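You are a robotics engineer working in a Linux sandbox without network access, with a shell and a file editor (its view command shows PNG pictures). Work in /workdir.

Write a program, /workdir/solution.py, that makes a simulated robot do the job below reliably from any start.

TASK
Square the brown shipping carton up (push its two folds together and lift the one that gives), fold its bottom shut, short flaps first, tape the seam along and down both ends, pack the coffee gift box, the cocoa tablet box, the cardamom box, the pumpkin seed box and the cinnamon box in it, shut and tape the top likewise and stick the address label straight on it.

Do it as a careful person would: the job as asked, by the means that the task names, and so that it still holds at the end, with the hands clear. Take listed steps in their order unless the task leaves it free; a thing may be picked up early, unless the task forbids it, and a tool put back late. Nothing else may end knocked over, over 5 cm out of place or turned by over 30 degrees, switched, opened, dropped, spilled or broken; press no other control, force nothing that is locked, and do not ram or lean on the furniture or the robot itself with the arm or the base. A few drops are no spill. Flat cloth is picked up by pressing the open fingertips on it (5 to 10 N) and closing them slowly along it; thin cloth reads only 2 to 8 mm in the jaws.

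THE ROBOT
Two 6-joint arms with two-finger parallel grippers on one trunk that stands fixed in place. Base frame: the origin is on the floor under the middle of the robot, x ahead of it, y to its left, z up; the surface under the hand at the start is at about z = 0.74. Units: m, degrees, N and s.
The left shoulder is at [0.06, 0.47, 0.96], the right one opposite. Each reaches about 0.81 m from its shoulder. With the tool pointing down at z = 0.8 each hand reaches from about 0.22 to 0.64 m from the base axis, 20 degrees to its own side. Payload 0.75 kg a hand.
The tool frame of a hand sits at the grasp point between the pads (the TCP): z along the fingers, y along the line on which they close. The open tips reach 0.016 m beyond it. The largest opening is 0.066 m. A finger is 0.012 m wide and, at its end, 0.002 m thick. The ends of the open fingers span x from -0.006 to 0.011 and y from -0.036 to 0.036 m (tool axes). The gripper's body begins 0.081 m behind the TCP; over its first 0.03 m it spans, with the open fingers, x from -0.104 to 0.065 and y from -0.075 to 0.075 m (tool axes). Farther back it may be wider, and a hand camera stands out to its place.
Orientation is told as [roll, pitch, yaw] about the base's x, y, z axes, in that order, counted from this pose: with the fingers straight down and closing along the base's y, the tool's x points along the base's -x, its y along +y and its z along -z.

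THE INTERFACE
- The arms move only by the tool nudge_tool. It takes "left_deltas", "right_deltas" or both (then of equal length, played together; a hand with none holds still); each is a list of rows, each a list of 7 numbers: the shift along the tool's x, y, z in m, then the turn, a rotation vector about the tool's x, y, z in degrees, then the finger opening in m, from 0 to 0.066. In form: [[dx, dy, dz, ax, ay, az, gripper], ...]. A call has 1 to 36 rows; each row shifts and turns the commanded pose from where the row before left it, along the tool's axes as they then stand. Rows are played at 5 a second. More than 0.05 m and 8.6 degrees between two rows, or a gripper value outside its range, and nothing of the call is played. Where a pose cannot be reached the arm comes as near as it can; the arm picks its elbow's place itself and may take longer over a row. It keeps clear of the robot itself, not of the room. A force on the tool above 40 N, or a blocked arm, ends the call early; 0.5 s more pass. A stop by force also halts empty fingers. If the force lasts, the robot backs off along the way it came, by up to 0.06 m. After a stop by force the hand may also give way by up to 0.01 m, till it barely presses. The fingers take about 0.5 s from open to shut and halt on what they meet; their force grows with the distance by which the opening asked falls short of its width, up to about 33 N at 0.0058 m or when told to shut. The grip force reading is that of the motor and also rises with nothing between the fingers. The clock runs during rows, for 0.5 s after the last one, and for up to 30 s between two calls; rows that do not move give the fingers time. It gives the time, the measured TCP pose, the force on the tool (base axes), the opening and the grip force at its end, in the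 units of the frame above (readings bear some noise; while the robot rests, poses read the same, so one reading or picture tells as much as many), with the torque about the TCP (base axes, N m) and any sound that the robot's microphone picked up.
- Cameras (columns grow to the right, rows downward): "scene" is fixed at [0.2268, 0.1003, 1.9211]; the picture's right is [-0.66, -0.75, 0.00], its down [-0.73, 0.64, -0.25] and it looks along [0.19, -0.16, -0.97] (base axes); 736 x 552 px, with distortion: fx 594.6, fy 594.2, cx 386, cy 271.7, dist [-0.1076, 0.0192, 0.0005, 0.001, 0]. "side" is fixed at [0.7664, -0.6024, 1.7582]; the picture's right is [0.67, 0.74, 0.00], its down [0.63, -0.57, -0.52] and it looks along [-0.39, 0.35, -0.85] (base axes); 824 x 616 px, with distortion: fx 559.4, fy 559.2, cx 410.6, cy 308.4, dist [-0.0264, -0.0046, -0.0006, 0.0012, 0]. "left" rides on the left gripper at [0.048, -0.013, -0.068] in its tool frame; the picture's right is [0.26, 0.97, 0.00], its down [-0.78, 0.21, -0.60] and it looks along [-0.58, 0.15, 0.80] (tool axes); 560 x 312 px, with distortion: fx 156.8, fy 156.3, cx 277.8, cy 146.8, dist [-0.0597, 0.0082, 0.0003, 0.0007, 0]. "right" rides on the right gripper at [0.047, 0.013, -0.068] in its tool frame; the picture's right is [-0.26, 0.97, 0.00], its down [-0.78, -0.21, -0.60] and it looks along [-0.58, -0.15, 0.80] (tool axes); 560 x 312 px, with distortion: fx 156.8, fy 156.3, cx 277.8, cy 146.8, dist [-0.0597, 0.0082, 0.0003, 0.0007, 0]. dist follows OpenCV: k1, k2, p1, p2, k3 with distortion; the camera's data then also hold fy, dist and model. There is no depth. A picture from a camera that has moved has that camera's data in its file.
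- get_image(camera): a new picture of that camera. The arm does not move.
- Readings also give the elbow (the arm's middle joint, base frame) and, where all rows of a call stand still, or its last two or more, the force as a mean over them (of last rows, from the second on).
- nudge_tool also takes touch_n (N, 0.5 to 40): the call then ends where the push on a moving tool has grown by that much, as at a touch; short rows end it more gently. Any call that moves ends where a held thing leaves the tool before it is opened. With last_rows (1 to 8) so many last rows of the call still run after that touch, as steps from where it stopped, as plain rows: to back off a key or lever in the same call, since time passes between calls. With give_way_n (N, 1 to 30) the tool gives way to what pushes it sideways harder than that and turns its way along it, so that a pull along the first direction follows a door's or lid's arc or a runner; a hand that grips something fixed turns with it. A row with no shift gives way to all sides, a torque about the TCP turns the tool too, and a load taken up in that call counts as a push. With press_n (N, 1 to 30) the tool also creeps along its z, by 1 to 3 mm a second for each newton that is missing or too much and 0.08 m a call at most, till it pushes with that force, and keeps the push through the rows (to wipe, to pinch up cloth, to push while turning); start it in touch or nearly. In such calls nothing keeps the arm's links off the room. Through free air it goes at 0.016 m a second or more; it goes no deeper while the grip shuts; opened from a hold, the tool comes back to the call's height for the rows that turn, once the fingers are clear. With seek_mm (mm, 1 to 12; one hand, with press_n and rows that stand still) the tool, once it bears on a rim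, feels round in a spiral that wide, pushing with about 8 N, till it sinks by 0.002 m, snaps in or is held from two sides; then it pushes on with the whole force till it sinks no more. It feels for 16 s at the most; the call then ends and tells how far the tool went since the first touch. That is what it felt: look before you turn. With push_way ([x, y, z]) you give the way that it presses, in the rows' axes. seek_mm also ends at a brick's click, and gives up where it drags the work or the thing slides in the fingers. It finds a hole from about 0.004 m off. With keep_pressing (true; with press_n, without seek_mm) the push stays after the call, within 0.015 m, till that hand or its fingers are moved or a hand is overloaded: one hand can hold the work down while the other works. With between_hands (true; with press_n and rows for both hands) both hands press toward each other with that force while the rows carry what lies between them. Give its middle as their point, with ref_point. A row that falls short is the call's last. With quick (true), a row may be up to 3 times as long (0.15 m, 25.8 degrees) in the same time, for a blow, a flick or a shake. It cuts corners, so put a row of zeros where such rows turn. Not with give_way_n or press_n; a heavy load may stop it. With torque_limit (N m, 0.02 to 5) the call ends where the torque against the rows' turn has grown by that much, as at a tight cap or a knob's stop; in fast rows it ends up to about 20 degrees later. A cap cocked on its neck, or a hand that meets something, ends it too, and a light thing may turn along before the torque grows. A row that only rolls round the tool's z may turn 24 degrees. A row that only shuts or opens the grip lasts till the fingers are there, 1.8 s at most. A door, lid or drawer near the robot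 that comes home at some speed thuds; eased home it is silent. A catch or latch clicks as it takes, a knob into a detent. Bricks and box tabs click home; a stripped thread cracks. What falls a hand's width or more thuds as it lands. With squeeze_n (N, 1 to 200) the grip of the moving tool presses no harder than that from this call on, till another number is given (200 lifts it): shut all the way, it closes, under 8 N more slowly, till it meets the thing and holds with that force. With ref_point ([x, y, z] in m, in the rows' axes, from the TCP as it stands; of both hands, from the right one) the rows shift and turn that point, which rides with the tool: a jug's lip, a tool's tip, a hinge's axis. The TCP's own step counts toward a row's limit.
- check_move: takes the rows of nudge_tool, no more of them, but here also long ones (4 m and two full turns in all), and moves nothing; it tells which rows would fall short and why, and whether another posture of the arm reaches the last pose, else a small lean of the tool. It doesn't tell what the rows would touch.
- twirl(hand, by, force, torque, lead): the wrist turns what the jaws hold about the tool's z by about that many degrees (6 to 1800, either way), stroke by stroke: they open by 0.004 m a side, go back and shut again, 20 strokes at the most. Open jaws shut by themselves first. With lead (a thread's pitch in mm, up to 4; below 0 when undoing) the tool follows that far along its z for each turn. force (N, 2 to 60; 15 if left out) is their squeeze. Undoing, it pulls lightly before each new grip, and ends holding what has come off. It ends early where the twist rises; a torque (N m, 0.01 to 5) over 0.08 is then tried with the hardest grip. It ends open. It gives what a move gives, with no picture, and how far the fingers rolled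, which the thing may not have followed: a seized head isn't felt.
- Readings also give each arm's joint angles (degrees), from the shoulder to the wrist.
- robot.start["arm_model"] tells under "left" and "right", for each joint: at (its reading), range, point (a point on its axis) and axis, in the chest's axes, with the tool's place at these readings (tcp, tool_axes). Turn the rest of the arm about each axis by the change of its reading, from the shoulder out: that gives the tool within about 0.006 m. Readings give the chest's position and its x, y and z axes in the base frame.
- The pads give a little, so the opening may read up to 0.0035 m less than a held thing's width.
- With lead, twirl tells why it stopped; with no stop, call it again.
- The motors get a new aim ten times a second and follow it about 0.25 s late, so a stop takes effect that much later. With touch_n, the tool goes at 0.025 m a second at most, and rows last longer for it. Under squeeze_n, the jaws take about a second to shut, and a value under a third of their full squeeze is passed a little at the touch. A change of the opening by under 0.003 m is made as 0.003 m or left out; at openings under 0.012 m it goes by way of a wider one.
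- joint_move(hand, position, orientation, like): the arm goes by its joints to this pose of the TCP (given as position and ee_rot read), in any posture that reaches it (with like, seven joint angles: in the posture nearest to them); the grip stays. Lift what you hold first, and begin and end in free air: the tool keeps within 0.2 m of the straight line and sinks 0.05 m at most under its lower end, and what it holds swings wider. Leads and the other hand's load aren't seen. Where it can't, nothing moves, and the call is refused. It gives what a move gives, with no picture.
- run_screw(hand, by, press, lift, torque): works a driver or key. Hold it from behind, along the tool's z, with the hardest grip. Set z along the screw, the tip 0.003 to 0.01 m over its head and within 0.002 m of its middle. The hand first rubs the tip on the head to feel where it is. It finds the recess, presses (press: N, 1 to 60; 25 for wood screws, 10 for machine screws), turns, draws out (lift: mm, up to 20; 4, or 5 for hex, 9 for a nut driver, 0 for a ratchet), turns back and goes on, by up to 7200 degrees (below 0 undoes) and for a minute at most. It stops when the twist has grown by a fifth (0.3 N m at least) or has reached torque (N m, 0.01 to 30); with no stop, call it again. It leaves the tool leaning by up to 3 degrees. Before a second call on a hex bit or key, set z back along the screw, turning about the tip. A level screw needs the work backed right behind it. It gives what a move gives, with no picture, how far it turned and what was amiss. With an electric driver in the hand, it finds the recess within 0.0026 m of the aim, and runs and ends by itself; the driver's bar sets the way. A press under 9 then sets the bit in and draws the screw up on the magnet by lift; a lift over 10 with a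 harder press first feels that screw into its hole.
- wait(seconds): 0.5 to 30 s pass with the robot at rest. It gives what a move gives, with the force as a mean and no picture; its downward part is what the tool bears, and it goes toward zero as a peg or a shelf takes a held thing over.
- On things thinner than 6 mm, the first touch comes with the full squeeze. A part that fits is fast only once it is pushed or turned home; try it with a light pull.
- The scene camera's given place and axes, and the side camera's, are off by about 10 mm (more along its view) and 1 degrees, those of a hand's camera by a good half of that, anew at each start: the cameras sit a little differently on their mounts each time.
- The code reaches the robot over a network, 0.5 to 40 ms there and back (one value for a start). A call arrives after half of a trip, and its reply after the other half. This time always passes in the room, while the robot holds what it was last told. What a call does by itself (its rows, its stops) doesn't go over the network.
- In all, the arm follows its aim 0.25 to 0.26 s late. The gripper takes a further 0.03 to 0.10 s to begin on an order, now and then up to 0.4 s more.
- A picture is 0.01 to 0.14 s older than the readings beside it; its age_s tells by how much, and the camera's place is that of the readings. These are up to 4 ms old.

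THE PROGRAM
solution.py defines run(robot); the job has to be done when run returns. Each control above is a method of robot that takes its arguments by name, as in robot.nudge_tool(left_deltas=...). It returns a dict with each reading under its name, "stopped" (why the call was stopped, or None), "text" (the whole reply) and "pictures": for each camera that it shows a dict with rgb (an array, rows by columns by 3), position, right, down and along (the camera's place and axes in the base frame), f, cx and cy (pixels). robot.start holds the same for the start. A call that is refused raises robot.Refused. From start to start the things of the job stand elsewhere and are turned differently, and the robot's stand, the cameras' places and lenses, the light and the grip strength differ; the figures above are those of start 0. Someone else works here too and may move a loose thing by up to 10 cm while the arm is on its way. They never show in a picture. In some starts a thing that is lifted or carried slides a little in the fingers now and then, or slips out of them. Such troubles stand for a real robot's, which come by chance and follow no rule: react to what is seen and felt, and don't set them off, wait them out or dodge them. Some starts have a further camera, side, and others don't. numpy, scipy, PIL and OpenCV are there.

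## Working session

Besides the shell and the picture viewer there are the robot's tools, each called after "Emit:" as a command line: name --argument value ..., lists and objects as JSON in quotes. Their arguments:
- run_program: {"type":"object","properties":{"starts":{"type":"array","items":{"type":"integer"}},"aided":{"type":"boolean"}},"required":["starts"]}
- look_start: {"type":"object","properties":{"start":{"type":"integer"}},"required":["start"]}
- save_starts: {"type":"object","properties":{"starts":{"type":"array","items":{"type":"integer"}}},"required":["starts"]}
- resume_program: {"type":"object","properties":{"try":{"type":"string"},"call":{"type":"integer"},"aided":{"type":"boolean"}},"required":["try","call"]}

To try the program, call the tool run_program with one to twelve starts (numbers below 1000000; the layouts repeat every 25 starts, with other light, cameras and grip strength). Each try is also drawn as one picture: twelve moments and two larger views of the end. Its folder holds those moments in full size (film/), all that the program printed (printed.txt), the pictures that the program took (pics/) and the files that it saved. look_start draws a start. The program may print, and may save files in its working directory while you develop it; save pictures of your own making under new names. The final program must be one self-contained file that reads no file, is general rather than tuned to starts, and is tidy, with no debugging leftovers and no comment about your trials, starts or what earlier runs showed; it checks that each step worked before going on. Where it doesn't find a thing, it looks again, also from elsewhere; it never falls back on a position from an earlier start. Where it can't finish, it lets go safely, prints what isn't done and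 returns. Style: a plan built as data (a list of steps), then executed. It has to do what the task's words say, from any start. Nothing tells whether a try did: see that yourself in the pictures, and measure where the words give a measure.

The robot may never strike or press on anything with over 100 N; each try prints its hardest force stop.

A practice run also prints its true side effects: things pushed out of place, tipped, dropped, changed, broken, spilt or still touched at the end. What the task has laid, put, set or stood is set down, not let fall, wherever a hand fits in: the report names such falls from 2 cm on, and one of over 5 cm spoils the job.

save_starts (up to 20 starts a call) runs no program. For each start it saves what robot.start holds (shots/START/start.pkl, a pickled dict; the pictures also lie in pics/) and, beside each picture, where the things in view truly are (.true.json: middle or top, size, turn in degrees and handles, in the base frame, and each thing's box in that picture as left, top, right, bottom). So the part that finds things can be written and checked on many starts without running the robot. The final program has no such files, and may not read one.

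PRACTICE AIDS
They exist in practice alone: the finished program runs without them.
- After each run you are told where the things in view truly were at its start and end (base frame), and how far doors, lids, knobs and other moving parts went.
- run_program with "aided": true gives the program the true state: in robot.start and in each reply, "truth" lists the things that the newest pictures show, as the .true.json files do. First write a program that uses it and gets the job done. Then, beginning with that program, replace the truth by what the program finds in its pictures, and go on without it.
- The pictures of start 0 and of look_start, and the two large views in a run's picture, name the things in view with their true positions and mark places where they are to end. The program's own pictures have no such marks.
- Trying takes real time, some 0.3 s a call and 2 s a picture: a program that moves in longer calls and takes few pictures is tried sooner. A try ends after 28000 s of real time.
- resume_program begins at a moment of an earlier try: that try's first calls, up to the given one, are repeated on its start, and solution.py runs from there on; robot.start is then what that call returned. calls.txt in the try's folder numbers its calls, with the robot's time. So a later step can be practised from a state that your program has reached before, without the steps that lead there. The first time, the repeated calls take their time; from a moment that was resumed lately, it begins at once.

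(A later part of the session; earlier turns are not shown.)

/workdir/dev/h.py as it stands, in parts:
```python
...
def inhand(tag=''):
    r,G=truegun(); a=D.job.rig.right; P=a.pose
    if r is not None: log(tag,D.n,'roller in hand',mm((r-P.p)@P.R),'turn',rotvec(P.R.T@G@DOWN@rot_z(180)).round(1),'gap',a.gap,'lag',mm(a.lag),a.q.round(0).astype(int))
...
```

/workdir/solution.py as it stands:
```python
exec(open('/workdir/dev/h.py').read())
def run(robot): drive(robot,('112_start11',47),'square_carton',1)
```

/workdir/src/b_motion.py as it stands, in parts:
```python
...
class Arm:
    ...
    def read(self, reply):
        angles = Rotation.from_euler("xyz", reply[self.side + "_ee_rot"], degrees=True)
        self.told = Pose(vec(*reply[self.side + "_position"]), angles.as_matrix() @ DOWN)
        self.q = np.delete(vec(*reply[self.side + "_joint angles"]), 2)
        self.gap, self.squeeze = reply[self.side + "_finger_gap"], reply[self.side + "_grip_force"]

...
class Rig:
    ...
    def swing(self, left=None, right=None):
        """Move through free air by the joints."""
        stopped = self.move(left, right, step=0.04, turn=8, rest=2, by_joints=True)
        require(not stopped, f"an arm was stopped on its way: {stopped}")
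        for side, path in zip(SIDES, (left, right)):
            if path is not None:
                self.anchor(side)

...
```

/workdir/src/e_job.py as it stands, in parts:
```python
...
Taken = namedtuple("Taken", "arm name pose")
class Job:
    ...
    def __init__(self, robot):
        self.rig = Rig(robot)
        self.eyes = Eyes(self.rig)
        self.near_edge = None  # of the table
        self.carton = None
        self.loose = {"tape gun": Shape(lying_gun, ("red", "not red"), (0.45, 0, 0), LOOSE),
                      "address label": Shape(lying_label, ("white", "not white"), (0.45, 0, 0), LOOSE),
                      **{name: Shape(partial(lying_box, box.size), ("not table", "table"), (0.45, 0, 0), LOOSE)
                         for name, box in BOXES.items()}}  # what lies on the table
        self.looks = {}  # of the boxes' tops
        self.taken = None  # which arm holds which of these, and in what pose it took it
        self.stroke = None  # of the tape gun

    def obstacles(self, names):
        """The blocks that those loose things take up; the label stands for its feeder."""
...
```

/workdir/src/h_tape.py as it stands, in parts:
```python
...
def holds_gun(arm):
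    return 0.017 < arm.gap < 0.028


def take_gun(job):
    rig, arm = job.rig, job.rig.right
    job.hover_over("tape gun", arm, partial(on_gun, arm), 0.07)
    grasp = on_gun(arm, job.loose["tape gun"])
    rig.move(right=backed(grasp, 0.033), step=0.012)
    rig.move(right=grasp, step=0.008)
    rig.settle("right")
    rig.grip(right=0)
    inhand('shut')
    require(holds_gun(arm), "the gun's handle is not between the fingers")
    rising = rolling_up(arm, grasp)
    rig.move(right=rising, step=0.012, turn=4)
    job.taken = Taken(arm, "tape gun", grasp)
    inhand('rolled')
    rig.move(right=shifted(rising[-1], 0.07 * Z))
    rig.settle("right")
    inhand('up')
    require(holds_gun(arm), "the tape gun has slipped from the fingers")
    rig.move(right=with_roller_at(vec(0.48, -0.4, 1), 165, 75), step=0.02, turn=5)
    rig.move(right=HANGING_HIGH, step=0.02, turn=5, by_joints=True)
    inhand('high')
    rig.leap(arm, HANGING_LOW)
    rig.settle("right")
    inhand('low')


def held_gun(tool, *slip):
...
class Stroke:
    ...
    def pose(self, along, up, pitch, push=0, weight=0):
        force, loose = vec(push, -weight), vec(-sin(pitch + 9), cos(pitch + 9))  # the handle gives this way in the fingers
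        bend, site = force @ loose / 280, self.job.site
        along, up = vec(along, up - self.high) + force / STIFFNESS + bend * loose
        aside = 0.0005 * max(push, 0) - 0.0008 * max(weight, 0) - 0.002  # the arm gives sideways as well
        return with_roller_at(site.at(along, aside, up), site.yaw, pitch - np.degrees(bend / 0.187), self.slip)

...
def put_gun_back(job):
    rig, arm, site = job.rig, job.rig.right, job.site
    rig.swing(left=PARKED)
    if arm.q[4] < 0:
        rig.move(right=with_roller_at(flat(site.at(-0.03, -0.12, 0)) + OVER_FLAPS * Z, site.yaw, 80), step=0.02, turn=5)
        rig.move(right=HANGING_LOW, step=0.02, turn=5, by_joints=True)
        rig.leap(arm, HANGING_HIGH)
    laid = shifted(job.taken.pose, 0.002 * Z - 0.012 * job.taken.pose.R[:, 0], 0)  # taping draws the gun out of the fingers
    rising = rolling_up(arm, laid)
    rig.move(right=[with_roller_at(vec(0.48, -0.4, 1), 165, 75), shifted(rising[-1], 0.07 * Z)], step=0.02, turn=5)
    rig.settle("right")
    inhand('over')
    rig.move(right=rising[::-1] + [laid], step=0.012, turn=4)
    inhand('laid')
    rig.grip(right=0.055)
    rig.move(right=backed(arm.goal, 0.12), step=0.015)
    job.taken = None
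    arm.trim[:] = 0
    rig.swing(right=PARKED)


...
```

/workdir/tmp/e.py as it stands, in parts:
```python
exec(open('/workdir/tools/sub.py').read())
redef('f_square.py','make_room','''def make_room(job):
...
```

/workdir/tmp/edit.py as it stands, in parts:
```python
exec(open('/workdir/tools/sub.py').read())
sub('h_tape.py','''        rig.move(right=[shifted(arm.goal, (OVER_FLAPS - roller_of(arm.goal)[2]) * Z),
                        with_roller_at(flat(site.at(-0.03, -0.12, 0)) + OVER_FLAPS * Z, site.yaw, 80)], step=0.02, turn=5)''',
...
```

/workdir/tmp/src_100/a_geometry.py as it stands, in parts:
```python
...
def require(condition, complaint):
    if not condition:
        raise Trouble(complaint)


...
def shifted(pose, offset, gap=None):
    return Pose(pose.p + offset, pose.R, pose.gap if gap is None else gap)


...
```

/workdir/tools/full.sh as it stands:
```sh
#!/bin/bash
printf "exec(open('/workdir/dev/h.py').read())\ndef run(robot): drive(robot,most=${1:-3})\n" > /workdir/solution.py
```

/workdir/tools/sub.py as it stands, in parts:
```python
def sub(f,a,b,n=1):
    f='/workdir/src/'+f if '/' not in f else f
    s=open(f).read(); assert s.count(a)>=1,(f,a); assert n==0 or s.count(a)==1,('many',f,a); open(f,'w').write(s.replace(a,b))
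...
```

```bash
cd /workdir; grep -n -A14 "MARK.*put_gun_back" runs/109_start5/log.txt | cut -c1-170; cat tools/gunhand.py; cat runs/109_start5/solution.py
```

```text
152:MARK 448 put_gun_back
153-STOP 453 stopped in row 16 (right hand): the held thing left the tool; the commanded pose is now th
154-SND 453 thud thud
155-SND 454 thud
156-over 456 roller in hand [-141 -146  -17] turn [-1.1  9.5 33.7] gap 0.0 lag [ 0  0 -1] [  -7   25  109   83   97 -160]
157-laid 458 roller in hand [  26  111 -431] turn [ 39.6 -75.5  62.4] gap 0.0 lag [-3 -2 -7] [  28   40   88    1   52 -155]
158-done 0s 461 STALE th=92 c [417 -40 792] yaw=-22.6 tilt=0 roll=180 bb=90 bt=90 ft=90 lt=90 rt=90 lag [-3 -2 -2] [-1  1  0]
159-MARK 461 check_tape
160-  seen 462 [417 -40] [157  89  90  90  90  90] err [-1  0] yaw -0.5 th -2.7 match 0.62
161-   orange [0.21 0.21 0.21 0.2  0.19 0.19 0.18 0.18 0.18 0.17 0.16 0.14]
162-   orange [0.3 0.3 0.3 0.3]
163-   orange [0.21 0.21 0.2  0.21]
164-done 1s 466 STALE th=92 c [417 -40 792] yaw=-22.6 tilt=0 roll=180 bb=90 bt=90 ft=90 lt=90 rt=90 lag [-1  0 -2] [-1 -1  1]
165-MARK 466 take_label
166-  confirm 468 tape scene 0.00
"""python tools/gunhand.py run from to: the gun in the hand, call by call"""
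import sys
exec(open('/workdir/dev/h.py').read())
run,a,b=sys.argv[1],int(sys.argv[2]),int(sys.argv[3])
D.record=False; D.out=sys.stdout
restore(None,run,max(m[0] for m in loadall('/workdir/runs/%s/marks.pkl'%run) if m[0]<a)); job=D.job
for n,k,r in loadall('/workdir/runs/%s/replies.pkl'%run):
    if not r or n>b or n<a-30: continue
    take(r)
    if 'left_position' not in r: continue
    for arm in job.rig.arms.values(): arm.read(r)
    if n<a: continue
    ro,G=truegun(); P=job.rig.right.pose; C=ct(); site=job.site; M=np.array([site.along,site.across,Z])
    if ro is None: continue
    print(n,k[:5],'hand',mm((ro-P.p)@P.R),'turn',rotvec(P.R.T@G@DOWN@rot_z(180)).round().astype(int),'gap',job.rig.right.gap,'roller',mm(M@(ro-site.centre)-Z*site.level),'tcp',mm(M@(P.p-site.centre))[:2],'z',np.degrees(M@P.R[:,2])[[0,2]].round().astype(int),*( ['slid',mm(M@(C['c']-site.centre))[:2],'%.0f'%wrap(yaw_of(C['R'][:,1])-site.yaw,180),*['%.0f'%v for k_,v in sorted(C['fl'].items()) if k_[0] in 'fb' and v>20]] if C else []),'L',mm(M@(job.rig.left.tips-site.centre)-Z*site.level),*re.findall(r'heard: (.*)',r['text']),(r.get('stopped') or '')[:40])
exec(open('/workdir/dev/h.py').read())
def run(robot): drive(robot,('105_start5',232),'none',2)
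```

```bash
cd /workdir; python tools/gunhand.py 109_start5 404 456 2>&1 | cut -c1-175 | awk 'NR<8 || NR>26'; grep -h "left the tool" runs/*/log.txt | wc -l;  for f in $(grep -l "left the tool" runs/*/log.txt); do echo $f $(grep -B30 "left the tool" $f | grep MARK | tail -1) ; done
```

```text
404 nudge hand [180  28  -2] turn [0 0 0] gap 0.0551 roller [-320 -100  -23] tcp [-147 -160] z [  0 -57] slid [-1  0] 1 90 90 90 L [54 -1 55] 
405 nudge hand [180  28  -2] turn [ 0  0 -1] gap 0.0551 roller [-320 -100  -24] tcp [-147 -159] z [  0 -57] slid [-1  0] 1 90 90 90 L [54 -1 55] 
406 nudge hand [180  28  -2] turn [ 0  0 -1] gap 0.0218 roller [-320 -100  -24] tcp [-146 -159] z [  0 -57] slid [-1  0] 1 90 90 90 L [54 -1 55] 
407 nudge hand [176  25  -7] turn [ 1  3 -1] gap 0.0218 roller [-187 -218  -34] tcp [-129 -240] z [26  0] slid [-1  0] 1 90 90 90 L [54 -1 55] 
408 nudge hand [175  28  -8] turn [1 3 0] gap 0.0218 roller [-173 -228   21] tcp [-127 -241] z [26 -1] slid [-1  0] 1 90 90 90 L [54 -1 55] 
409 nudge hand [175  27  -8] turn [1 3 0] gap 0.0218 roller [-181 -224   37] tcp [-128 -243] z [26  0] slid [-1  0] 1 90 90 90 L [54 -1 55] 
410 nudge hand [176  27  -7] turn [ 0  3 -1] gap 0.0218 roller [-181 -220   37] tcp [-127 -241] z [26  0] slid [-1  0] 1 90 90 90 L [54 -1 55] 
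434 nudge hand [189  27   0] turn [0 1 0] gap 0.0218 roller [11 -2 70] tcp [88 -9] z [1 2] slid [-1  0] 1 90 90 90 L [13 66 53] rip, rip 
435 nudge hand [190  26  -1] turn [ 0  1 -1] gap 0.0218 roller [40 -2 70] tcp [139  -9] z [1 2] slid [-1  0] 1 90 90 90 L [13 66 53] rip 
436 nudge hand [191  24  -1] turn [ 0  1 -1] gap 0.0218 roller [70 -3 70] tcp [189 -11] z [1 1] slid [-1  0] 1 90 90 90 L [13 66 53] rip, rip 
437 nudge hand [192  18   0] turn [ 0  1 -3] gap 0.0221 roller [96 -4 70] tcp [236 -11] z [1 1] slid [-1  0] 1 90 90 90 L [13 66 53] rip 
439 nudge hand [190  30  -1] turn [0 1 0] gap 0.0218 roller [156  -7  51] tcp [297  -9] z [1 0] slid [-1  0] 1 90 90 90 L [13 66 53] rip 
440 nudge hand [189  43  -4] turn [0 2 4] gap 0.0228 roller [138  -9  29] tcp [280 -10] z [2 0] slid [-1  0] 1 90 90 90 L [13 66 53] 
441 nudge hand [178  79  -6] turn [ 0  3 16] gap 0.0264 roller [137  -9  28] tcp [281 -11] z [2 0] slid [-1  0] 1 90 90 90 L [13 66 53] rip 
442 nudge hand [175  85  -8] turn [ 0  3 18] gap 0.0267 roller [138 -13  10] tcp [280 -11] z [2 0] slid [-1  0] 1 90 90 90 L [13 66 53] rip 
443 nudge hand [175  84  -9] turn [ 0  3 17] gap 0.0267 roller [137 -12  -5] tcp [280 -10] z [2 0] slid [-1  0] 1 90 90 90 L [13 66 53] snap, rip 
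444 nudge hand [175  86  -6] turn [ 0  3 18] gap 0.0267 roller [137 -14   1] tcp [261 -10] z [ 1 -1] slid [-2  0] 1 90 90 90 L [13 66 53] rip 
445 nudge hand [174  85  -6] turn [ 0  3 18] gap 0.0271 roller [137 -14   2] tcp [240 -10] z [ 1 -1] slid [-2  0] 1 90 90 90 L [12 66 53] 
446 nudge hand [174  85  -5] turn [ 0  2 18] gap 0.0271 roller [139 -14   0] tcp [224 -10] z [ 1 -1] slid [-2  0] 1 90 90 90 L [12 66 53] snap 
447 nudge hand [174  82  -5] turn [ 0  2 17] gap 0.0264 roller [196 -13  95] tcp [250  -8] z [ 1 -1] slid [-2  0] 1 90 90 90 L [12 66 53] 
448 nudge hand [175  83  -4] turn [ 0  2 17] gap 0.0264 roller [196 -10  96] tcp [250  -7] z [1 0] slid [-2  0] 1 90 90 90 L [ 57 109 122] 
449 nudge hand [175  83  -4] turn [ 0  2 17] gap 0.0264 roller [196 -10  98] tcp [250  -7] z [1 0] slid [-2  0] 1 90 90 90 L [424 468 270] 
450 nudge hand [189  48   3] turn [0 0 5] gap 0.0231 roller [ -13 -118  258] tcp [ -27 -121] z [1 0] slid [-1  0] 1 90 90 L [424 468 270] 
451 nudge hand [192  38   2] turn [0 0 2] gap 0.0221 roller [-199 -149  130] tcp [-222 -175] z [-42   0] slid [-2  0] 1 90 90 L [425 468 269] 
452 joint hand [193  35   8] turn [ 0 -2  1] gap 0.0218 roller [-210 -143  387] tcp [-230 -168] z [-42  -2] slid [-2  0] 1 90 90 L [425 467 269] 
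453 nudge hand [85 47 68] turn [ 1  7 12] gap 0.0 roller [-190 -176  389] tcp [-202 -253] z [-15   2] slid [-2  0] 1 90 90 L [425 467 269] thud, thud stopped in row 16 (right 
454 nudge hand [-125 -141  -15] turn [-1  9 36] gap 0.0 roller [-195 -226  395] tcp [-133 -240] z [25  0] slid [-2  0] 1 90 90 90 L [425 467 269] thud 
455 joint hand [-133 -144  -17] turn [-1  9 36] gap 0.0 roller [-195 -226  395] tcp [-132 -241] z [26  0] slid [-2  0] 1 90 90 90 L [425 467 269] 
456 nudge hand [-141 -146  -17] turn [-1  9 34] gap 0.0 roller [-195 -226  395] tcp [-127 -242] z [26  0] slid [-2  0] 1 90 90 90 L [425 467 269] 
6
runs/032_start0/log.txt MARK top90 call 62
runs/054_start0/log.txt MARK top 175
runs/090_start4/log.txt MARK 211 coffee
runs/109_start5/log.txt MARK 448 put_gun_back
runs/111_start3/log.txt MARK 226 pack_box_coff
```

```bash
cd /workdir; python - <<'E'
exec(open('tools/sub.py').read())
sub('e_job.py',"""        self.stroke = None  # of the tape gun
""","""        self.stroke = None  # of the tape gun
        self.gun_place = None  # the pose in which it was taken, till it lies there again
""")
sub('h_tape.py',"""    job.taken = Taken(arm, "tape gun", grasp)
""","""    job.taken, job.gun_place = Taken(arm, "tape gun", grasp), job.gun_place or grasp
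""")
sub('h_tape.py',"""    laid = shifted(job.taken.pose, 0.002 * Z - 0.012 * job.taken.pose.R[:, 0], 0)""","""    laid = shifted(job.gun_place, 0.002 * Z - 0.012 * job.gun_place.R[:, 0], 0)""")
sub('h_tape.py',"""    inhand('over')
""","""    inhand('over')
    require(holds_gun(arm), "the tape gun has slipped from the fingers")
""")
sub('h_tape.py',"""    job.taken = None
    arm.trim[:] = 0
    rig.swing(right=PARKED)""","""    job.taken = job.gun_place = None
    arm.trim[:] = 0
    rig.swing(right=PARKED)""")
sub('h_tape.py',"""    inhand('low')
""","""    inhand('low')
    require(holds_gun(arm), "the tape gun has slipped from the fingers")
""")
E
tools/full.sh
```

```text
(no output)
```

Emit:
run_program --starts '[11,16,17,18,19,20]' --aided true

```text
start 11: the program ran to its end; ended at 1186 s after 475 calls; force stops 2, the hardest at 40 N; side effects: none; picture: runs/114_start11/film.png
truly, at the start (base frame, m): coffee gift box middle [0.41, 0.563, 0.76], turned 61.0 degrees; brown shipping carton inside top [0.303, 0.176, 0.828], turned -88.0 degrees; cocoa tablet box middle [0.394, 0.373, 0.758], turned -125.0 degrees; cardamom box middle [0.296, 0.504, 0.755], turned -51.0 degrees; pumpkin seed box middle [0.347, -0.315, 0.756], turned 26.0 degrees; cinnamon box middle [0.487, -0.362, 0.754], turned -65.0 degrees; address label middle [0.62, 0.387, 0.815], turned -88.0 degrees; brown shipping carton left wall middle [0.346, 0.212, 0.749], turned to 2.0 degrees (shut 90.0, open 0.0); brown shipping carton left top flap middle [0.436, 0.216, 0.749], turned to 0.0 degrees (shut 90.0, open 0.0); brown shipping carton left bottom flap middle [0.256, 0.209, 0.749], turned to 0.0 degrees (shut 90.0, open 0.0); brown shipping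 carton front top flap middle [0.441, 0.181, 0.742], turned to 0.0 degrees (shut 90.0, open 0.0); brown shipping carton front bottom flap middle [0.254, 0.174, 0.742], turned to 0.0 degrees (shut 90.0, open 0.0); label feeder middle [0.646, 0.388, 0.777], turned -88.0 degrees; red tape gun middle [0.458, -0.19, 0.769], turned 0.0 degrees
truly, at the end (base frame, m): brown shipping carton middle [0.35, -0.076, 0.792], turned 159.0 degrees; coffee gift box middle [0.418, -0.063, 0.767], turned -109.0 degrees; brown shipping carton inside top [0.381, 0.005, 0.748], turned 159.0 degrees; cocoa tablet box middle [0.312, -0.024, 0.765], turned -111.0 degrees; cardamom box middle [0.362, 0.051, 0.762], turned -111.0 degrees; pumpkin seed box middle [0.453, 0.022, 0.763], turned -112.0 degrees; cinnamon box middle [0.45, 0.007, 0.793], turned 71.0 degrees; address label middle [0.399, 0.039, 0.845], turned -109.0 degrees
truly, parts that move: brown shipping carton left wall turns from 90 (shut) to 0 (open) degrees: 2 at the start, 2 to 135 on the way, 92 at the end; brown shipping carton left top flap turns from 90 (shut) to 0 (open) degrees: 0 at the start, -1.2 to 110.9 on the way, 90 at the end; brown shipping carton left bottom flap turns from 90 (shut) to 0 (open) degrees: 0 at the start, -2 to 172 on the way, 89.7 at the end; brown shipping carton front top flap turns from 90 (shut) to 0 (open) degrees: 0 at the start, -7.1 to 90.3 on the way, 90.1 at the end; brown shipping carton front bottom flap turns from 90 (shut) to 0 (open) degrees: 0 at the start, -1.9 to 90.3 on the way, 90 at the end; brown shipping carton back top flap turns from 90 (shut) to 0 (open) degrees: 0 at the start, -1.8 to 90.3 on the way, 90.3 at the end; brown shipping carton right top flap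 turns from 90 (shut) to 0 (open) degrees: -0 at the start, -0 to 109.2 on the way, 90 at the end; brown shipping carton back wall turns from 90 (shut) to 0 (open) degrees: 178 at the start, 45 to 178 on the way, 88 at the end
Trouble: the fingers have slipped over the carton's folds

start 16: the program ran to its end; ended at 1090 s after 455 calls; force stops 0; side effects: none; picture: runs/114_start16/film.png
truly, at the start (base frame, m): coffee gift box middle [0.381, 0.206, 0.76], turned -5.0 degrees; brown shipping carton inside top [0.331, -0.012, 0.828], turned -74.0 degrees; cocoa tablet box middle [0.325, 0.39, 0.758], turned -107.0 degrees; cardamom box middle [0.499, 0.313, 0.755], turned -7.0 degrees; pumpkin seed box middle [0.536, -0.598, 0.756], turned -63.0 degrees; cinnamon box middle [0.38, -0.523, 0.754], turned -90.0 degrees; address label middle [0.625, 0.279, 0.815], turned -125.0 degrees; brown shipping carton back bottom flap middle [0.331, -0.189, 0.752], turned to 0.0 degrees (shut 90.0, open 0.0); brown shipping carton right bottom flap middle [0.344, -0.221, 0.745], turned to -0.0 degrees (shut 90.0, open 0.0); brown shipping carton back wall middle [0.421, -0.163, 0.752], turned to 178.0 degrees (shut 90.0, open 0.0); brown shipping carton right wall middle [0.431, -0.196, 0.745], turned to 2.0 degrees (shut 90.0, open 0.0); brown shipping carton front bottom flap middle [0.283, -0.025, 0.742], turned to 0.0 degrees (shut 90.0, open 0.0); brown shipping carton left wall middle [0.364, 0.034, 0.749], turned to 2.0 degrees (shut 90.0, open 0.0); brown shipping carton left bottom flap middle [0.277, 0.009, 0.749], turned to 0.0 degrees (shut 90.0, open 0.0); brown shipping carton back top flap middle [0.511, -0.136, 0.752], turned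 to 0.0 degrees (shut 90.0, open 0.0); brown shipping carton left top flap middle [0.45, 0.059, 0.749], turned to 0.0 degrees (shut 90.0, open 0.0)
truly, at the end (base frame, m): brown shipping carton middle [0.398, -0.139, 0.792], turned 160.0 degrees; coffee gift box middle [0.473, -0.124, 0.767], turned 77.0 degrees; brown shipping carton inside top [0.427, -0.057, 0.748], turned 160.0 degrees; cocoa tablet box middle [0.361, -0.083, 0.765], turned -110.0 degrees; cardamom box middle [0.399, -0.002, 0.762], turned 72.0 degrees; pumpkin seed box middle [0.494, -0.033, 0.763], turned -109.0 degrees; cinnamon box middle [0.492, -0.045, 0.793], turned 71.0 degrees; address label middle [0.442, -0.024, 0.845], turned -109.0 degrees
truly, parts that move: brown shipping carton back bottom flap turns from 90 (shut) to 0 (open) degrees: 0 at the start, -5.9 to 90.3 on the way, 90 at the end; brown shipping carton right bottom flap turns from 90 (shut) to 0 (open) degrees: -0 at the start, -0 to 172 on the way, 89.7 at the end; brown shipping carton back wall turns from 90 (shut) to 0 (open) degrees: 178 at the start, 45 to 178 on the way, 88 at the end; brown shipping carton right wall turns from 90 (shut) to 0 (open) degrees: 2 at the start, 2 to 135 on the way, 92 at the end; brown shipping carton front bottom flap turns from 90 (shut) to 0 (open) degrees: 0 at the start, -1.4 to 90.3 on the way, 90 at the end; brown shipping carton left wall turns from 90 (shut) to 0 (open) degrees: 2 at the start, 2 to 135 on the way, 92 at the end; brown shipping carton left bottom flap turns from 90 (shut) to 0 (open) degrees: 0 at the start, -1.9 to 171.9 on the way, 89.7 at the end; brown shipping carton back top flap turns from 90 (shut) to 0 (open) degrees: 0 at the start, -1.8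 to 90.3 on the way, 90.3 at the end

start 17: the program ran to its end; ended at 1224 s after 529 calls; force stops 0; side effects: none; picture: runs/114_start17/film.png
truly, at the start (base frame, m): brown shipping carton middle [0.49, 0.042, 0.742], turned -94.0 degrees; coffee gift box middle [0.452, 0.223, 0.76], turned 104.0 degrees; brown shipping carton inside top [0.446, 0.045, 0.828], turned -94.0 degrees; cocoa tablet box middle [0.379, 0.37, 0.758], turned 171.0 degrees; cardamom box middle [0.468, 0.445, 0.755], turned 178.0 degrees; pumpkin seed box middle [0.331, -0.456, 0.756], turned 93.0 degrees; cinnamon box middle [0.453, -0.439, 0.754], turned -101.0 degrees; address label middle [0.627, 0.302, 0.815], turned -119.0 degrees; brown shipping carton back bottom flap middle [0.386, -0.121, 0.752], turned to 0.0 degrees (shut 90.0, open 0.0); brown shipping carton front bottom flap middle [0.397, 0.049, 0.742], turned to 0.0 degrees (shut 90.0, open 0.0); brown shipping carton left bottom flap middle [0.403, 0.083, 0.749], turned to 0.0 degrees (shut 90.0, open 0.0); brown shipping carton back wall middle [0.479, -0.127, 0.752], turned to 178.0 degrees (shut 90.0, open 0.0); brown shipping carton left wall middle [0.493, 0.077, 0.749], turned to 2.0 degrees (shut 90.0, open 0.0); brown shipping carton back top flap middle [0.573, -0.133, 0.752], turned to 0.0 degrees (shut 90.0, open 0.0); brown shipping carton front top flap middle [0.584, 0.036, 0.742], turned to 0.0 degrees (shut 90.0, open 0.0); brown shipping carton left top flap middle [0.582, 0.071, 0.749], turned to 0.0 degrees (shut 90.0, open 0.0)
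truly, at the end (base frame, m): brown shipping carton middle [0.388, -0.135, 0.792], turned 159.0 degrees; coffee gift box middle [0.46, -0.127, 0.767], turned -107.0 degrees; brown shipping carton inside top [0.419, -0.054, 0.748], turned 159.0 degrees; cocoa tablet box middle [0.358, -0.081, 0.765], turned -111.0 degrees; cardamom box middle [0.395, 0.001, 0.762], turned 69.0 degrees; pumpkin seed box middle [0.487, -0.039, 0.763], turned -111.0 degrees; cinnamon box middle [0.482, -0.046, 0.793], turned 68.0 degrees; address label middle [0.627, 0.302, 0.815], turned -119.0 degrees
truly, parts that move: brown shipping carton back bottom flap turns from 90 (shut) to 0 (open) degrees: 0 at the start, -5.1 to 90.3 on the way, 90 at the end; brown shipping carton front bottom flap turns from 90 (shut) to 0 (open) degrees: 0 at the start, -1.7 to 90.3 on the way, 90 at the end; brown shipping carton left bottom flap turns from 90 (shut) to 0 (open) degrees: 0 at the start, -0.9 to 172 on the way, 89.7 at the end; brown shipping carton back wall turns from 90 (shut) to 0 (open) degrees: 178 at the start, 45 to 178 on the way, 88 at the end; brown shipping carton left wall turns from 90 (shut) to 0 (open) degrees: 2 at the start, 2 to 135 on the way, 92 at the end; brown shipping carton back top flap turns from 90 (shut) to 0 (open) degrees: 0 at the start, -1.4 to 90.3 on the way, 90.2 at the end; brown shipping carton front top flap turns from 90 (shut) to 0 (open) degrees: 0 at the start, -5.9 to 90.3 on the way, 90.2 at the end; brown shipping carton left top flap turns from 90 (shut) to 0 (open) degrees: 0 at the start, -1.2 to 107 on the way, 90 at the end
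Trouble: the address label is not to be found
Trouble: the address label is not to be found
Trouble: the address label is not to be found

start 18: the program ran to its end; ended at 1153 s after 498 calls; force stops 0; side effects: none; picture: runs/114_start18/film.png
truly, at the start (base frame, m): brown shipping carton middle [0.47, 0.065, 0.742], turned -90.0 degrees; coffee gift box middle [0.374, 0.431, 0.76], turned 115.0 degrees; brown shipping carton inside top [0.425, 0.065, 0.828], turned -90.0 degrees; cocoa tablet box middle [0.344, 0.289, 0.758], turned 29.0 degrees; cardamom box middle [0.499, 0.476, 0.755], turned -13.0 degrees; pumpkin seed box middle [0.341, -0.486, 0.756], turned -132.0 degrees; cinnamon box middle [0.518, -0.547, 0.754], turned -114.0 degrees; address label middle [0.58, 0.31, 0.815], turned -90.0 degrees; brown shipping carton back bottom flap middle [0.376, -0.105, 0.752], turned to 0.0 degrees (shut 90.0, open 0.0); label feeder middle [0.606, 0.31, 0.777], turned -90.0 degrees; brown shipping carton right bottom flap middle [0.38, -0.14, 0.745], turned to -0.0 degrees (shut 90.0, open 0.0); brown shipping carton back wall middle [0.47, -0.105, 0.752], turned to 178.0 degrees (shut 90.0, open 0.0); brown shipping carton left wall middle [0.47, 0.1, 0.749], turned to 2.0 degrees (shut 90.0, open 0.0); brown shipping carton front bottom flap middle [0.376, 0.065, 0.742], turned to 0.0 degrees (shut 90.0, open 0.0); brown shipping carton right wall middle [0.47, -0.14, 0.745], turned to 2.0 degrees (shut 90.0, open 0.0); brown shipping carton left bottom flap middle [0.38, 0.1, 0.749], turned to 0.0 degrees (shut 90.0, open 0.0)
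truly, at the end (base frame, m): brown shipping carton middle [0.391, -0.141, 0.792], turned 156.0 degrees; coffee gift box middle [0.459, -0.128, 0.767], turned 69.0 degrees; brown shipping carton inside top [0.426, -0.061, 0.748], turned 156.0 degrees; cocoa tablet box middle [0.355, -0.082, 0.765], turned 64.0 degrees; cardamom box middle [0.399, -0.006, 0.762], turned -114.0 degrees; pumpkin seed box middle [0.491, -0.042, 0.763], turned 66.0 degrees; cinnamon box middle [0.488, -0.054, 0.793], turned -114.0 degrees; address label middle [0.446, -0.029, 0.845], turned -114.0 degrees
truly, parts that move: brown shipping carton back bottom flap turns from 90 (shut) to 0 (open) degrees: 0 at the start, -5.9 to 90.3 on the way, 90 at the end; brown shipping carton right bottom flap turns from 90 (shut) to 0 (open) degrees: -0 at the start, -0.3 to 171.9 on the way, 89.8 at the end; brown shipping carton back wall turns from 90 (shut) to 0 (open) degrees: 178 at the start, 45 to 178 on the way, 87.9 at the end; brown shipping carton left wall turns from 90 (shut) to 0 (open) degrees: 2 at the start, 2 to 135 on the way, 92.1 at the end; brown shipping carton front bottom flap turns from 90 (shut) to 0 (open) degrees: 0 at the start, -0.4 to 90.4 on the way, 90 at the end; brown shipping carton right wall turns from 90 (shut) to 0 (open) degrees: 2 at the start, 2 to 135 on the way, 92.1 at the end; brown shipping carton left bottom flap turns from 90 (shut) to 0 (open) degrees: 0 at the start, -0.5 to 172 on the way, 89.7 at the end; brown shipping carton left top flap turns from 90 (shut) to 0 (open) degrees: 0 at the start, -1.3 to 104.5 on the way, 90 at the end
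Trouble: the coffee gift box is not between the fingers

start 19: the program ran to its end; ended at 1146 s after 488 calls; force stops 0; side effects: none; picture: runs/114_start19/film.png
truly, at the start (base frame, m): brown shipping carton middle [0.475, 0.089, 0.742], turned -85.0 degrees; coffee gift box middle [0.527, 0.46, 0.76], turned -98.0 degrees; brown shipping carton inside top [0.43, 0.085, 0.828], turned -85.0 degrees; cocoa tablet box middle [0.446, 0.326, 0.758], turned 78.0 degrees; cardamom box middle [0.361, 0.478, 0.755], turned -12.0 degrees; pumpkin seed box middle [0.347, -0.441, 0.756], turned -52.0 degrees; cinnamon box middle [0.464, -0.55, 0.754], turned -140.0 degrees; address label middle [0.656, 0.28, 0.815], turned -91.0 degrees; brown shipping carton back bottom flap middle [0.397, -0.089, 0.752], turned to 0.0 degrees (shut 90.0, open 0.0); label feeder middle [0.682, 0.279, 0.777], turned -91.0 degrees; brown shipping carton right bottom flap middle [0.405, -0.124, 0.745], turned to -0.0 degrees (shut 90.0, open 0.0); brown shipping carton back wall middle [0.491, -0.08, 0.752], turned to 178.0 degrees (shut 90.0, open 0.0); brown shipping carton left wall middle [0.471, 0.124, 0.749], turned to 2.0 degrees (shut 90.0, open 0.0); brown shipping carton left top flap middle [0.561, 0.132, 0.749], turned to 0.0 degrees (shut 90.0, open 0.0); brown shipping carton front bottom flap middle [0.381, 0.08, 0.742], turned to 0.0 degrees (shut 90.0, open 0.0); brown shipping carton right wall middle [0.494, -0.115, 0.745], turned to 2.0 degrees (shut 90.0, open 0.0)
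truly, at the end (base frame, m): brown shipping carton middle [0.387, -0.135, 0.792], turned 154.0 degrees; coffee gift box middle [0.43, -0.12, 0.767], turned -116.0 degrees; brown shipping carton inside top [0.425, -0.057, 0.748], turned 154.0 degrees; cardamom box middle [0.412, 0.001, 0.762], turned -116.0 degrees; pumpkin seed box middle [0.491, -0.038, 0.763], turned 64.0 degrees; cinnamon box middle [0.489, -0.049, 0.793], turned 65.0 degrees; address label middle [0.446, -0.022, 0.845], turned -116.0 degrees
truly, parts that move: brown shipping carton back bottom flap turns from 90 (shut) to 0 (open) degrees: 0 at the start, -6 to 90.3 on the way, 90 at the end; brown shipping carton right bottom flap turns from 90 (shut) to 0 (open) degrees: -0 at the start, -0.1 to 172 on the way, 89.8 at the end; brown shipping carton back wall turns from 90 (shut) to 0 (open) degrees: 178 at the start, 45 to 178 on the way, 88 at the end; brown shipping carton left wall turns from 90 (shut) to 0 (open) degrees: 2 at the start, 2 to 135 on the way, 92 at the end; brown shipping carton left top flap turns from 90 (shut) to 0 (open) degrees: 0 at the start, -1.3 to 105.9 on the way, 90 at the end; brown shipping carton front bottom flap turns from 90 (shut) to 0 (open) degrees: 0 at the start, -1.4 to 90.4 on the way, 90 at the end; brown shipping carton right wall turns from 90 (shut) to 0 (open) degrees: 2 at the start, 2 to 135 on the way, 92 at the end; brown shipping carton front top flap turns from 90 (shut) to 0 (open) degrees: 0 at the start, -2.9 to 90.3 on the way, 90.1 at the end
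Trouble: the coffee gift box is not between the fingers

start 20: the program ran to its end; ended at 908 s after 291 calls; force stops 0; side effects: none; picture: runs/114_start20/film.png
truly, at the start (base frame, m): coffee gift box middle [0.381, 0.304, 0.76], turned -93.0 degrees; brown shipping carton inside top [0.425, 0.115, 0.828], turned -90.0 degrees; cocoa tablet box middle [0.365, 0.39, 0.758], turned -90.0 degrees; cardamom box middle [0.564, 0.488, 0.755], turned 156.0 degrees; pumpkin seed box middle [0.386, -0.456, 0.756], turned -98.0 degrees; cinnamon box middle [0.561, -0.448, 0.754], turned 89.0 degrees; address label middle [0.58, 0.36, 0.815], turned -90.0 degrees; brown shipping carton back bottom flap middle [0.376, -0.055, 0.752], turned to 0.0 degrees (shut 90.0, open 0.0); brown shipping carton right bottom flap middle [0.38, -0.09, 0.745], turned to -0.0 degrees (shut 90.0, open 0.0); brown shipping carton back wall middle [0.47, -0.055, 0.752], turned to 178.0 degrees (shut 90.0, open 0.0); brown shipping carton right wall middle [0.47, -0.09, 0.745], turned to 2.0 degrees (shut 90.0, open 0.0); brown shipping carton front bottom flap middle [0.376, 0.115, 0.742], turned to 0.0 degrees (shut 90.0, open 0.0); brown shipping carton left bottom flap middle [0.38, 0.15, 0.749], turned to 0.0 degrees (shut 90.0, open 0.0); brown shipping carton back top flap middle [0.564, -0.055, 0.752], turned to 0.0 degrees (shut 90.0, open 0.0); brown shipping carton right top flap middle [0.56, -0.09, 0.745], turned to -0.0 degrees (shut 90.0, open 0.0); red tape gun middle [0.479, -0.278, 0.769], turned 5.0 degrees
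truly, at the end (base frame, m): brown shipping carton middle [0.372, 0.007, 0.792], turned 143.0 degrees; coffee gift box middle [0.44, 0.31, 0.76], turned -93.0 degrees; brown shipping carton inside top [0.424, 0.077, 0.748], turned 143.0 degrees; cocoa tablet box middle [0.365, 0.39, 0.758], turned -90.0 degrees; cardamom box middle [0.564, 0.488, 0.755], turned 156.0 degrees; pumpkin seed box middle [0.386, -0.456, 0.756], turned -98.0 degrees; cinnamon box middle [0.561, -0.448, 0.754], turned 89.0 degrees; address label middle [0.58, 0.36, 0.815], turned -90.0 degrees
truly, parts that move: brown shipping carton back bottom flap turns from 90 (shut) to 0 (open) degrees: 0 at the start, -4 to 90.3 on the way, 90 at the end; brown shipping carton right bottom flap turns from 90 (shut) to 0 (open) degrees: -0 at the start, -0.3 to 170.3 on the way, 89.9 at the end; brown shipping carton back wall turns from 90 (shut) to 0 (open) degrees: 178 at the start, 45 to 178 on the way, 88 at the end; brown shipping carton right wall turns from 90 (shut) to 0 (open) degrees: 2 at the start, 2 to 135 on the way, 92 at the end; brown shipping carton front bottom flap turns from 90 (shut) to 0 (open) degrees: 0 at the start, -1.3 to 90.3 on the way, 90.1 at the end; brown shipping carton left bottom flap turns from 90 (shut) to 0 (open) degrees: 0 at the start, -4.1 to 163.9 on the way, 89.9 at the end; brown shipping carton back top flap turns from 90 (shut) to 0 (open) degrees: 0 at the start, -0.4 to 1.6 on the way, 1.3 at the end; brown shipping carton right top flap turns from 90 (shut) to 0 (open) degrees: -0 at the start, -0 to 0.7 on the way, 0.5 at the end
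Trouble: the left arm cannot follow the way to [0.44 0.09 0.86]
Trouble: the left arm cannot follow the way to [0.43 0.07 0.86]
Trouble: the left arm cannot follow the way to [0.43 0.07 0.94]
```

```bash
cd /workdir; python tools/brief.py 114
```

```text
== 114_start11
  @ open_carton 31
      right [0.4 -0.4 -0.2 0.6 1.5 -0.4] [4 3 -7] [0.1 -0.2] [-6 -1 -5]
     done 32s 31 STALE th=2 o [346 184 742] yaw=2.9 roll=90 lag [-2 -1 4] [-2 0 -1]
     done 0s 31 STALE th=2 o [346 184 742] yaw=2.9 roll=90 lag [-2 -1 4] [-2 0 -1]
     push 39 | [326 288 749] lag [0 -2 4] F [-3 3 -2] | [340 -91 747] lag [1 -4 -5] F [0 -4 -5]
     TROUBLE 39 open_carton the fingers have slipped over the carton's folds
     at 39 th=2 o [342 201 744] yaw=2.3 tilt=1 roll=90 lag [0 -2 4] [1 -4 -5]
   open_carton:STOP 57 row 4 (left hand):  40 N ; open_carton:STOP 61 row 17 (right hand):  40 N ; label 0.95 [-2 39] 1.63; The carton is done | last rub_label
== 114_start16
   tape_near_end:SND 394 rip snap rip; label 0.95 [-1 36] 0.78; The carton is done | last rub_label
== 114_start17
    confirm 432 addr hand 0.12;  confirm 439 addr hand 0.17;  confirm 446 addr hand 0.12;  confirm 453 addr hand 0.10
  @ take_label 427
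     done 1s 427 STALE th=92 c [415 -52 792] yaw=-20.9 roll=180 lb=90 bt=90 ft=90 lt=90 rt=90 lag [-6 -6 -1] [-1 1 0]
      confirm 432 addr hand 0.12
      confirm 439 addr hand 0.17
      confirm 446 addr hand 0.12
      confirm 453 addr hand 0.10
     TROUBLE 454 take_label the address label is not to be found
     at 454 th=92 c [415 -52 792] yaw=-20.9 roll=180 bb=90 bt=90 rt=90 lag [1 1 -2] [-3 2 -1]
    confirm 469 addr hand 0.12;  confirm 475 addr hand 0.10;  confirm 482 addr hand 0.13;  confirm 489 addr hand 0.12
  @ take_label 463
     done 6s 463 STALE th=92 c [415 -52 792] yaw=-20.9 roll=180 fb=90 bt=90 ft=90 lt=90 rt=90 lag [-7 -2 1] [-3 1 1]
      confirm 469 addr hand 0.12
      confirm 475 addr hand 0.10
      confirm 482 addr hand 0.13
      confirm 489 addr hand 0.12
     TROUBLE 490 take_label the address label is not to be found
     at 490 th=92 c [415 -52 792] yaw=-20.9 roll=180 bb=90 bt=90 rt=90 lag [-3 1 -1] [-4 1 1]
    confirm 505 addr hand 0.20;  confirm 511 addr hand 0.12;  confirm 518 addr hand 0.12;  confirm 524 addr hand 0.17
  @ take_label 499
     done 7s 499 STALE th=92 c [415 -52 792] yaw=-20.9 roll=180 fb=90 bt=90 ft=90 lt=90 rt=90 lag [-9 -1 2] [-1 1 1]
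      confirm 505 addr hand 0.20
      confirm 511 addr hand 0.12
      confirm 518 addr hand 0.12
      confirm 524 addr hand 0.17
     TROUBLE 525 take_label the address label is not to be found
     at 525 th=92 c [415 -52 792] yaw=-20.9 roll=180 bb=90 bt=90 rt=90 lag [-1 1 -5] [-3 1 0]
    | last let_go
== 114_start18
  @ pack_box_coff 229
     done 2s 229 th=92 c [403 0 792] yaw=-22.9 roll=180 rb=90 lag [-1 1 -1] [-3 0 2]
      confirm 235 coff hand 0.97
      over 235 coff [384 431] 24 err [-1 1] 0.2 match 0.75
     room [30]
      coff lifted 240 hand [-55 -74 46] tilt 0 lag [1 -3 -3] gap 0.0
     TROUBLE 240 pack_box_coff the coffee gift box is not between the fingers
     at 240 th=92 c [403 0 792] yaw=-22.9 roll=180 bb=90 lag [-2 -2 -3] [-5 -2 1]
   label 0.95 [-3 38] -0.12; The carton is done | last rub_label
== 114_start19
  @ pack_box_coff 216
      confirm 218 coff scene 0.66
      confirm 222 coff hand 0.71
      over 222 coff [549 438] 249 err [17 -25] 77.9 match 0.17
     room [30]
      coff lifted 228 hand [16 12 66] tilt 0 lag [1 1 -4] gap 0.0
     TROUBLE 228 pack_box_coff the coffee gift box is not between the fingers
     at 228 th=92 c [404 3 792] yaw=-22.0 roll=180 bb=90 lag [-1 1 -4] [-1 -3 3]
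    confirm 244 coff hand 0.66; label 0.95 [-2 40] 0.06; The carton is done | last rub_label
== 114_start20
   roll_carton:REACH 189
  @ pack_box_coff 217
      confirm 228 cinn scene 0.54
      confirm 230 coff hand 0.98
      over 230 coff [434 324] -3 err [3 0] -0.1 match 0.31
     room [16]
      coff lifted 236 hand [7 -1 17] tilt 1 lag [4 1 -6] gap 0.0528
      coff over 239 hand [10 2 18] tilt 22 at [-37 -20 240] yaw -1 lag [1 -1 0] gap 0.0528
     TROUBLE 239 pack_box_coff the left arm cannot follow the way to [0.44 0.09 0.86]
     at 239 th=92 c [423 119 792] yaw=-25.5 roll=180 bb=90 lag [-1 -1 0] [-4 -1 7]
  @ pack_box_coff 252
      confirm 254 pump scene 0.31
      confirm 258 coff hand 0.98
      over 258 coff [435 323] -4 err [3 0] -0.8 match 0.31
     room [17]
      coff lifted 262 hand [7 -1 15] tilt 1 lag [3 -2 -5] gap 0.0528
      coff over 264 hand [10 1 17] tilt 21 at [-37 -18 240] yaw 1 lag [0 1 -1] gap 0.0528
     TROUBLE 264 pack_box_coff the left arm cannot follow the way to [0.43 0.07 0.86]
     at 264 th=92 c [424 102 792] yaw=-32.0 roll=180 bb=90 lag [0 1 -1] [-4 2 0]
  @ pack_box_coff 274
      confirm 276 pump scene 0.28
      confirm 279 coff hand 0.98
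      over 279 coff [437 323] -3 err [4 0] -0.1 match 0.36
     room [16]
      coff lifted 283 hand [6 -1 16] tilt 1 lag [4 -2 -6] gap 0.0528
      coff over 286 hand [10 1 17] tilt 22 at [-36 -20 242] yaw 0 lag [0 -2 1] gap 0.0528
     TROUBLE 286 pack_box_coff the left arm cannot follow the way to [0.43 0.07 0.94]
     at 286 th=92 c [423 87 792] yaw=-36.6 roll=180 fb=90 lag [-1 -1 1] [-4 4 0]
    | last let_go
```

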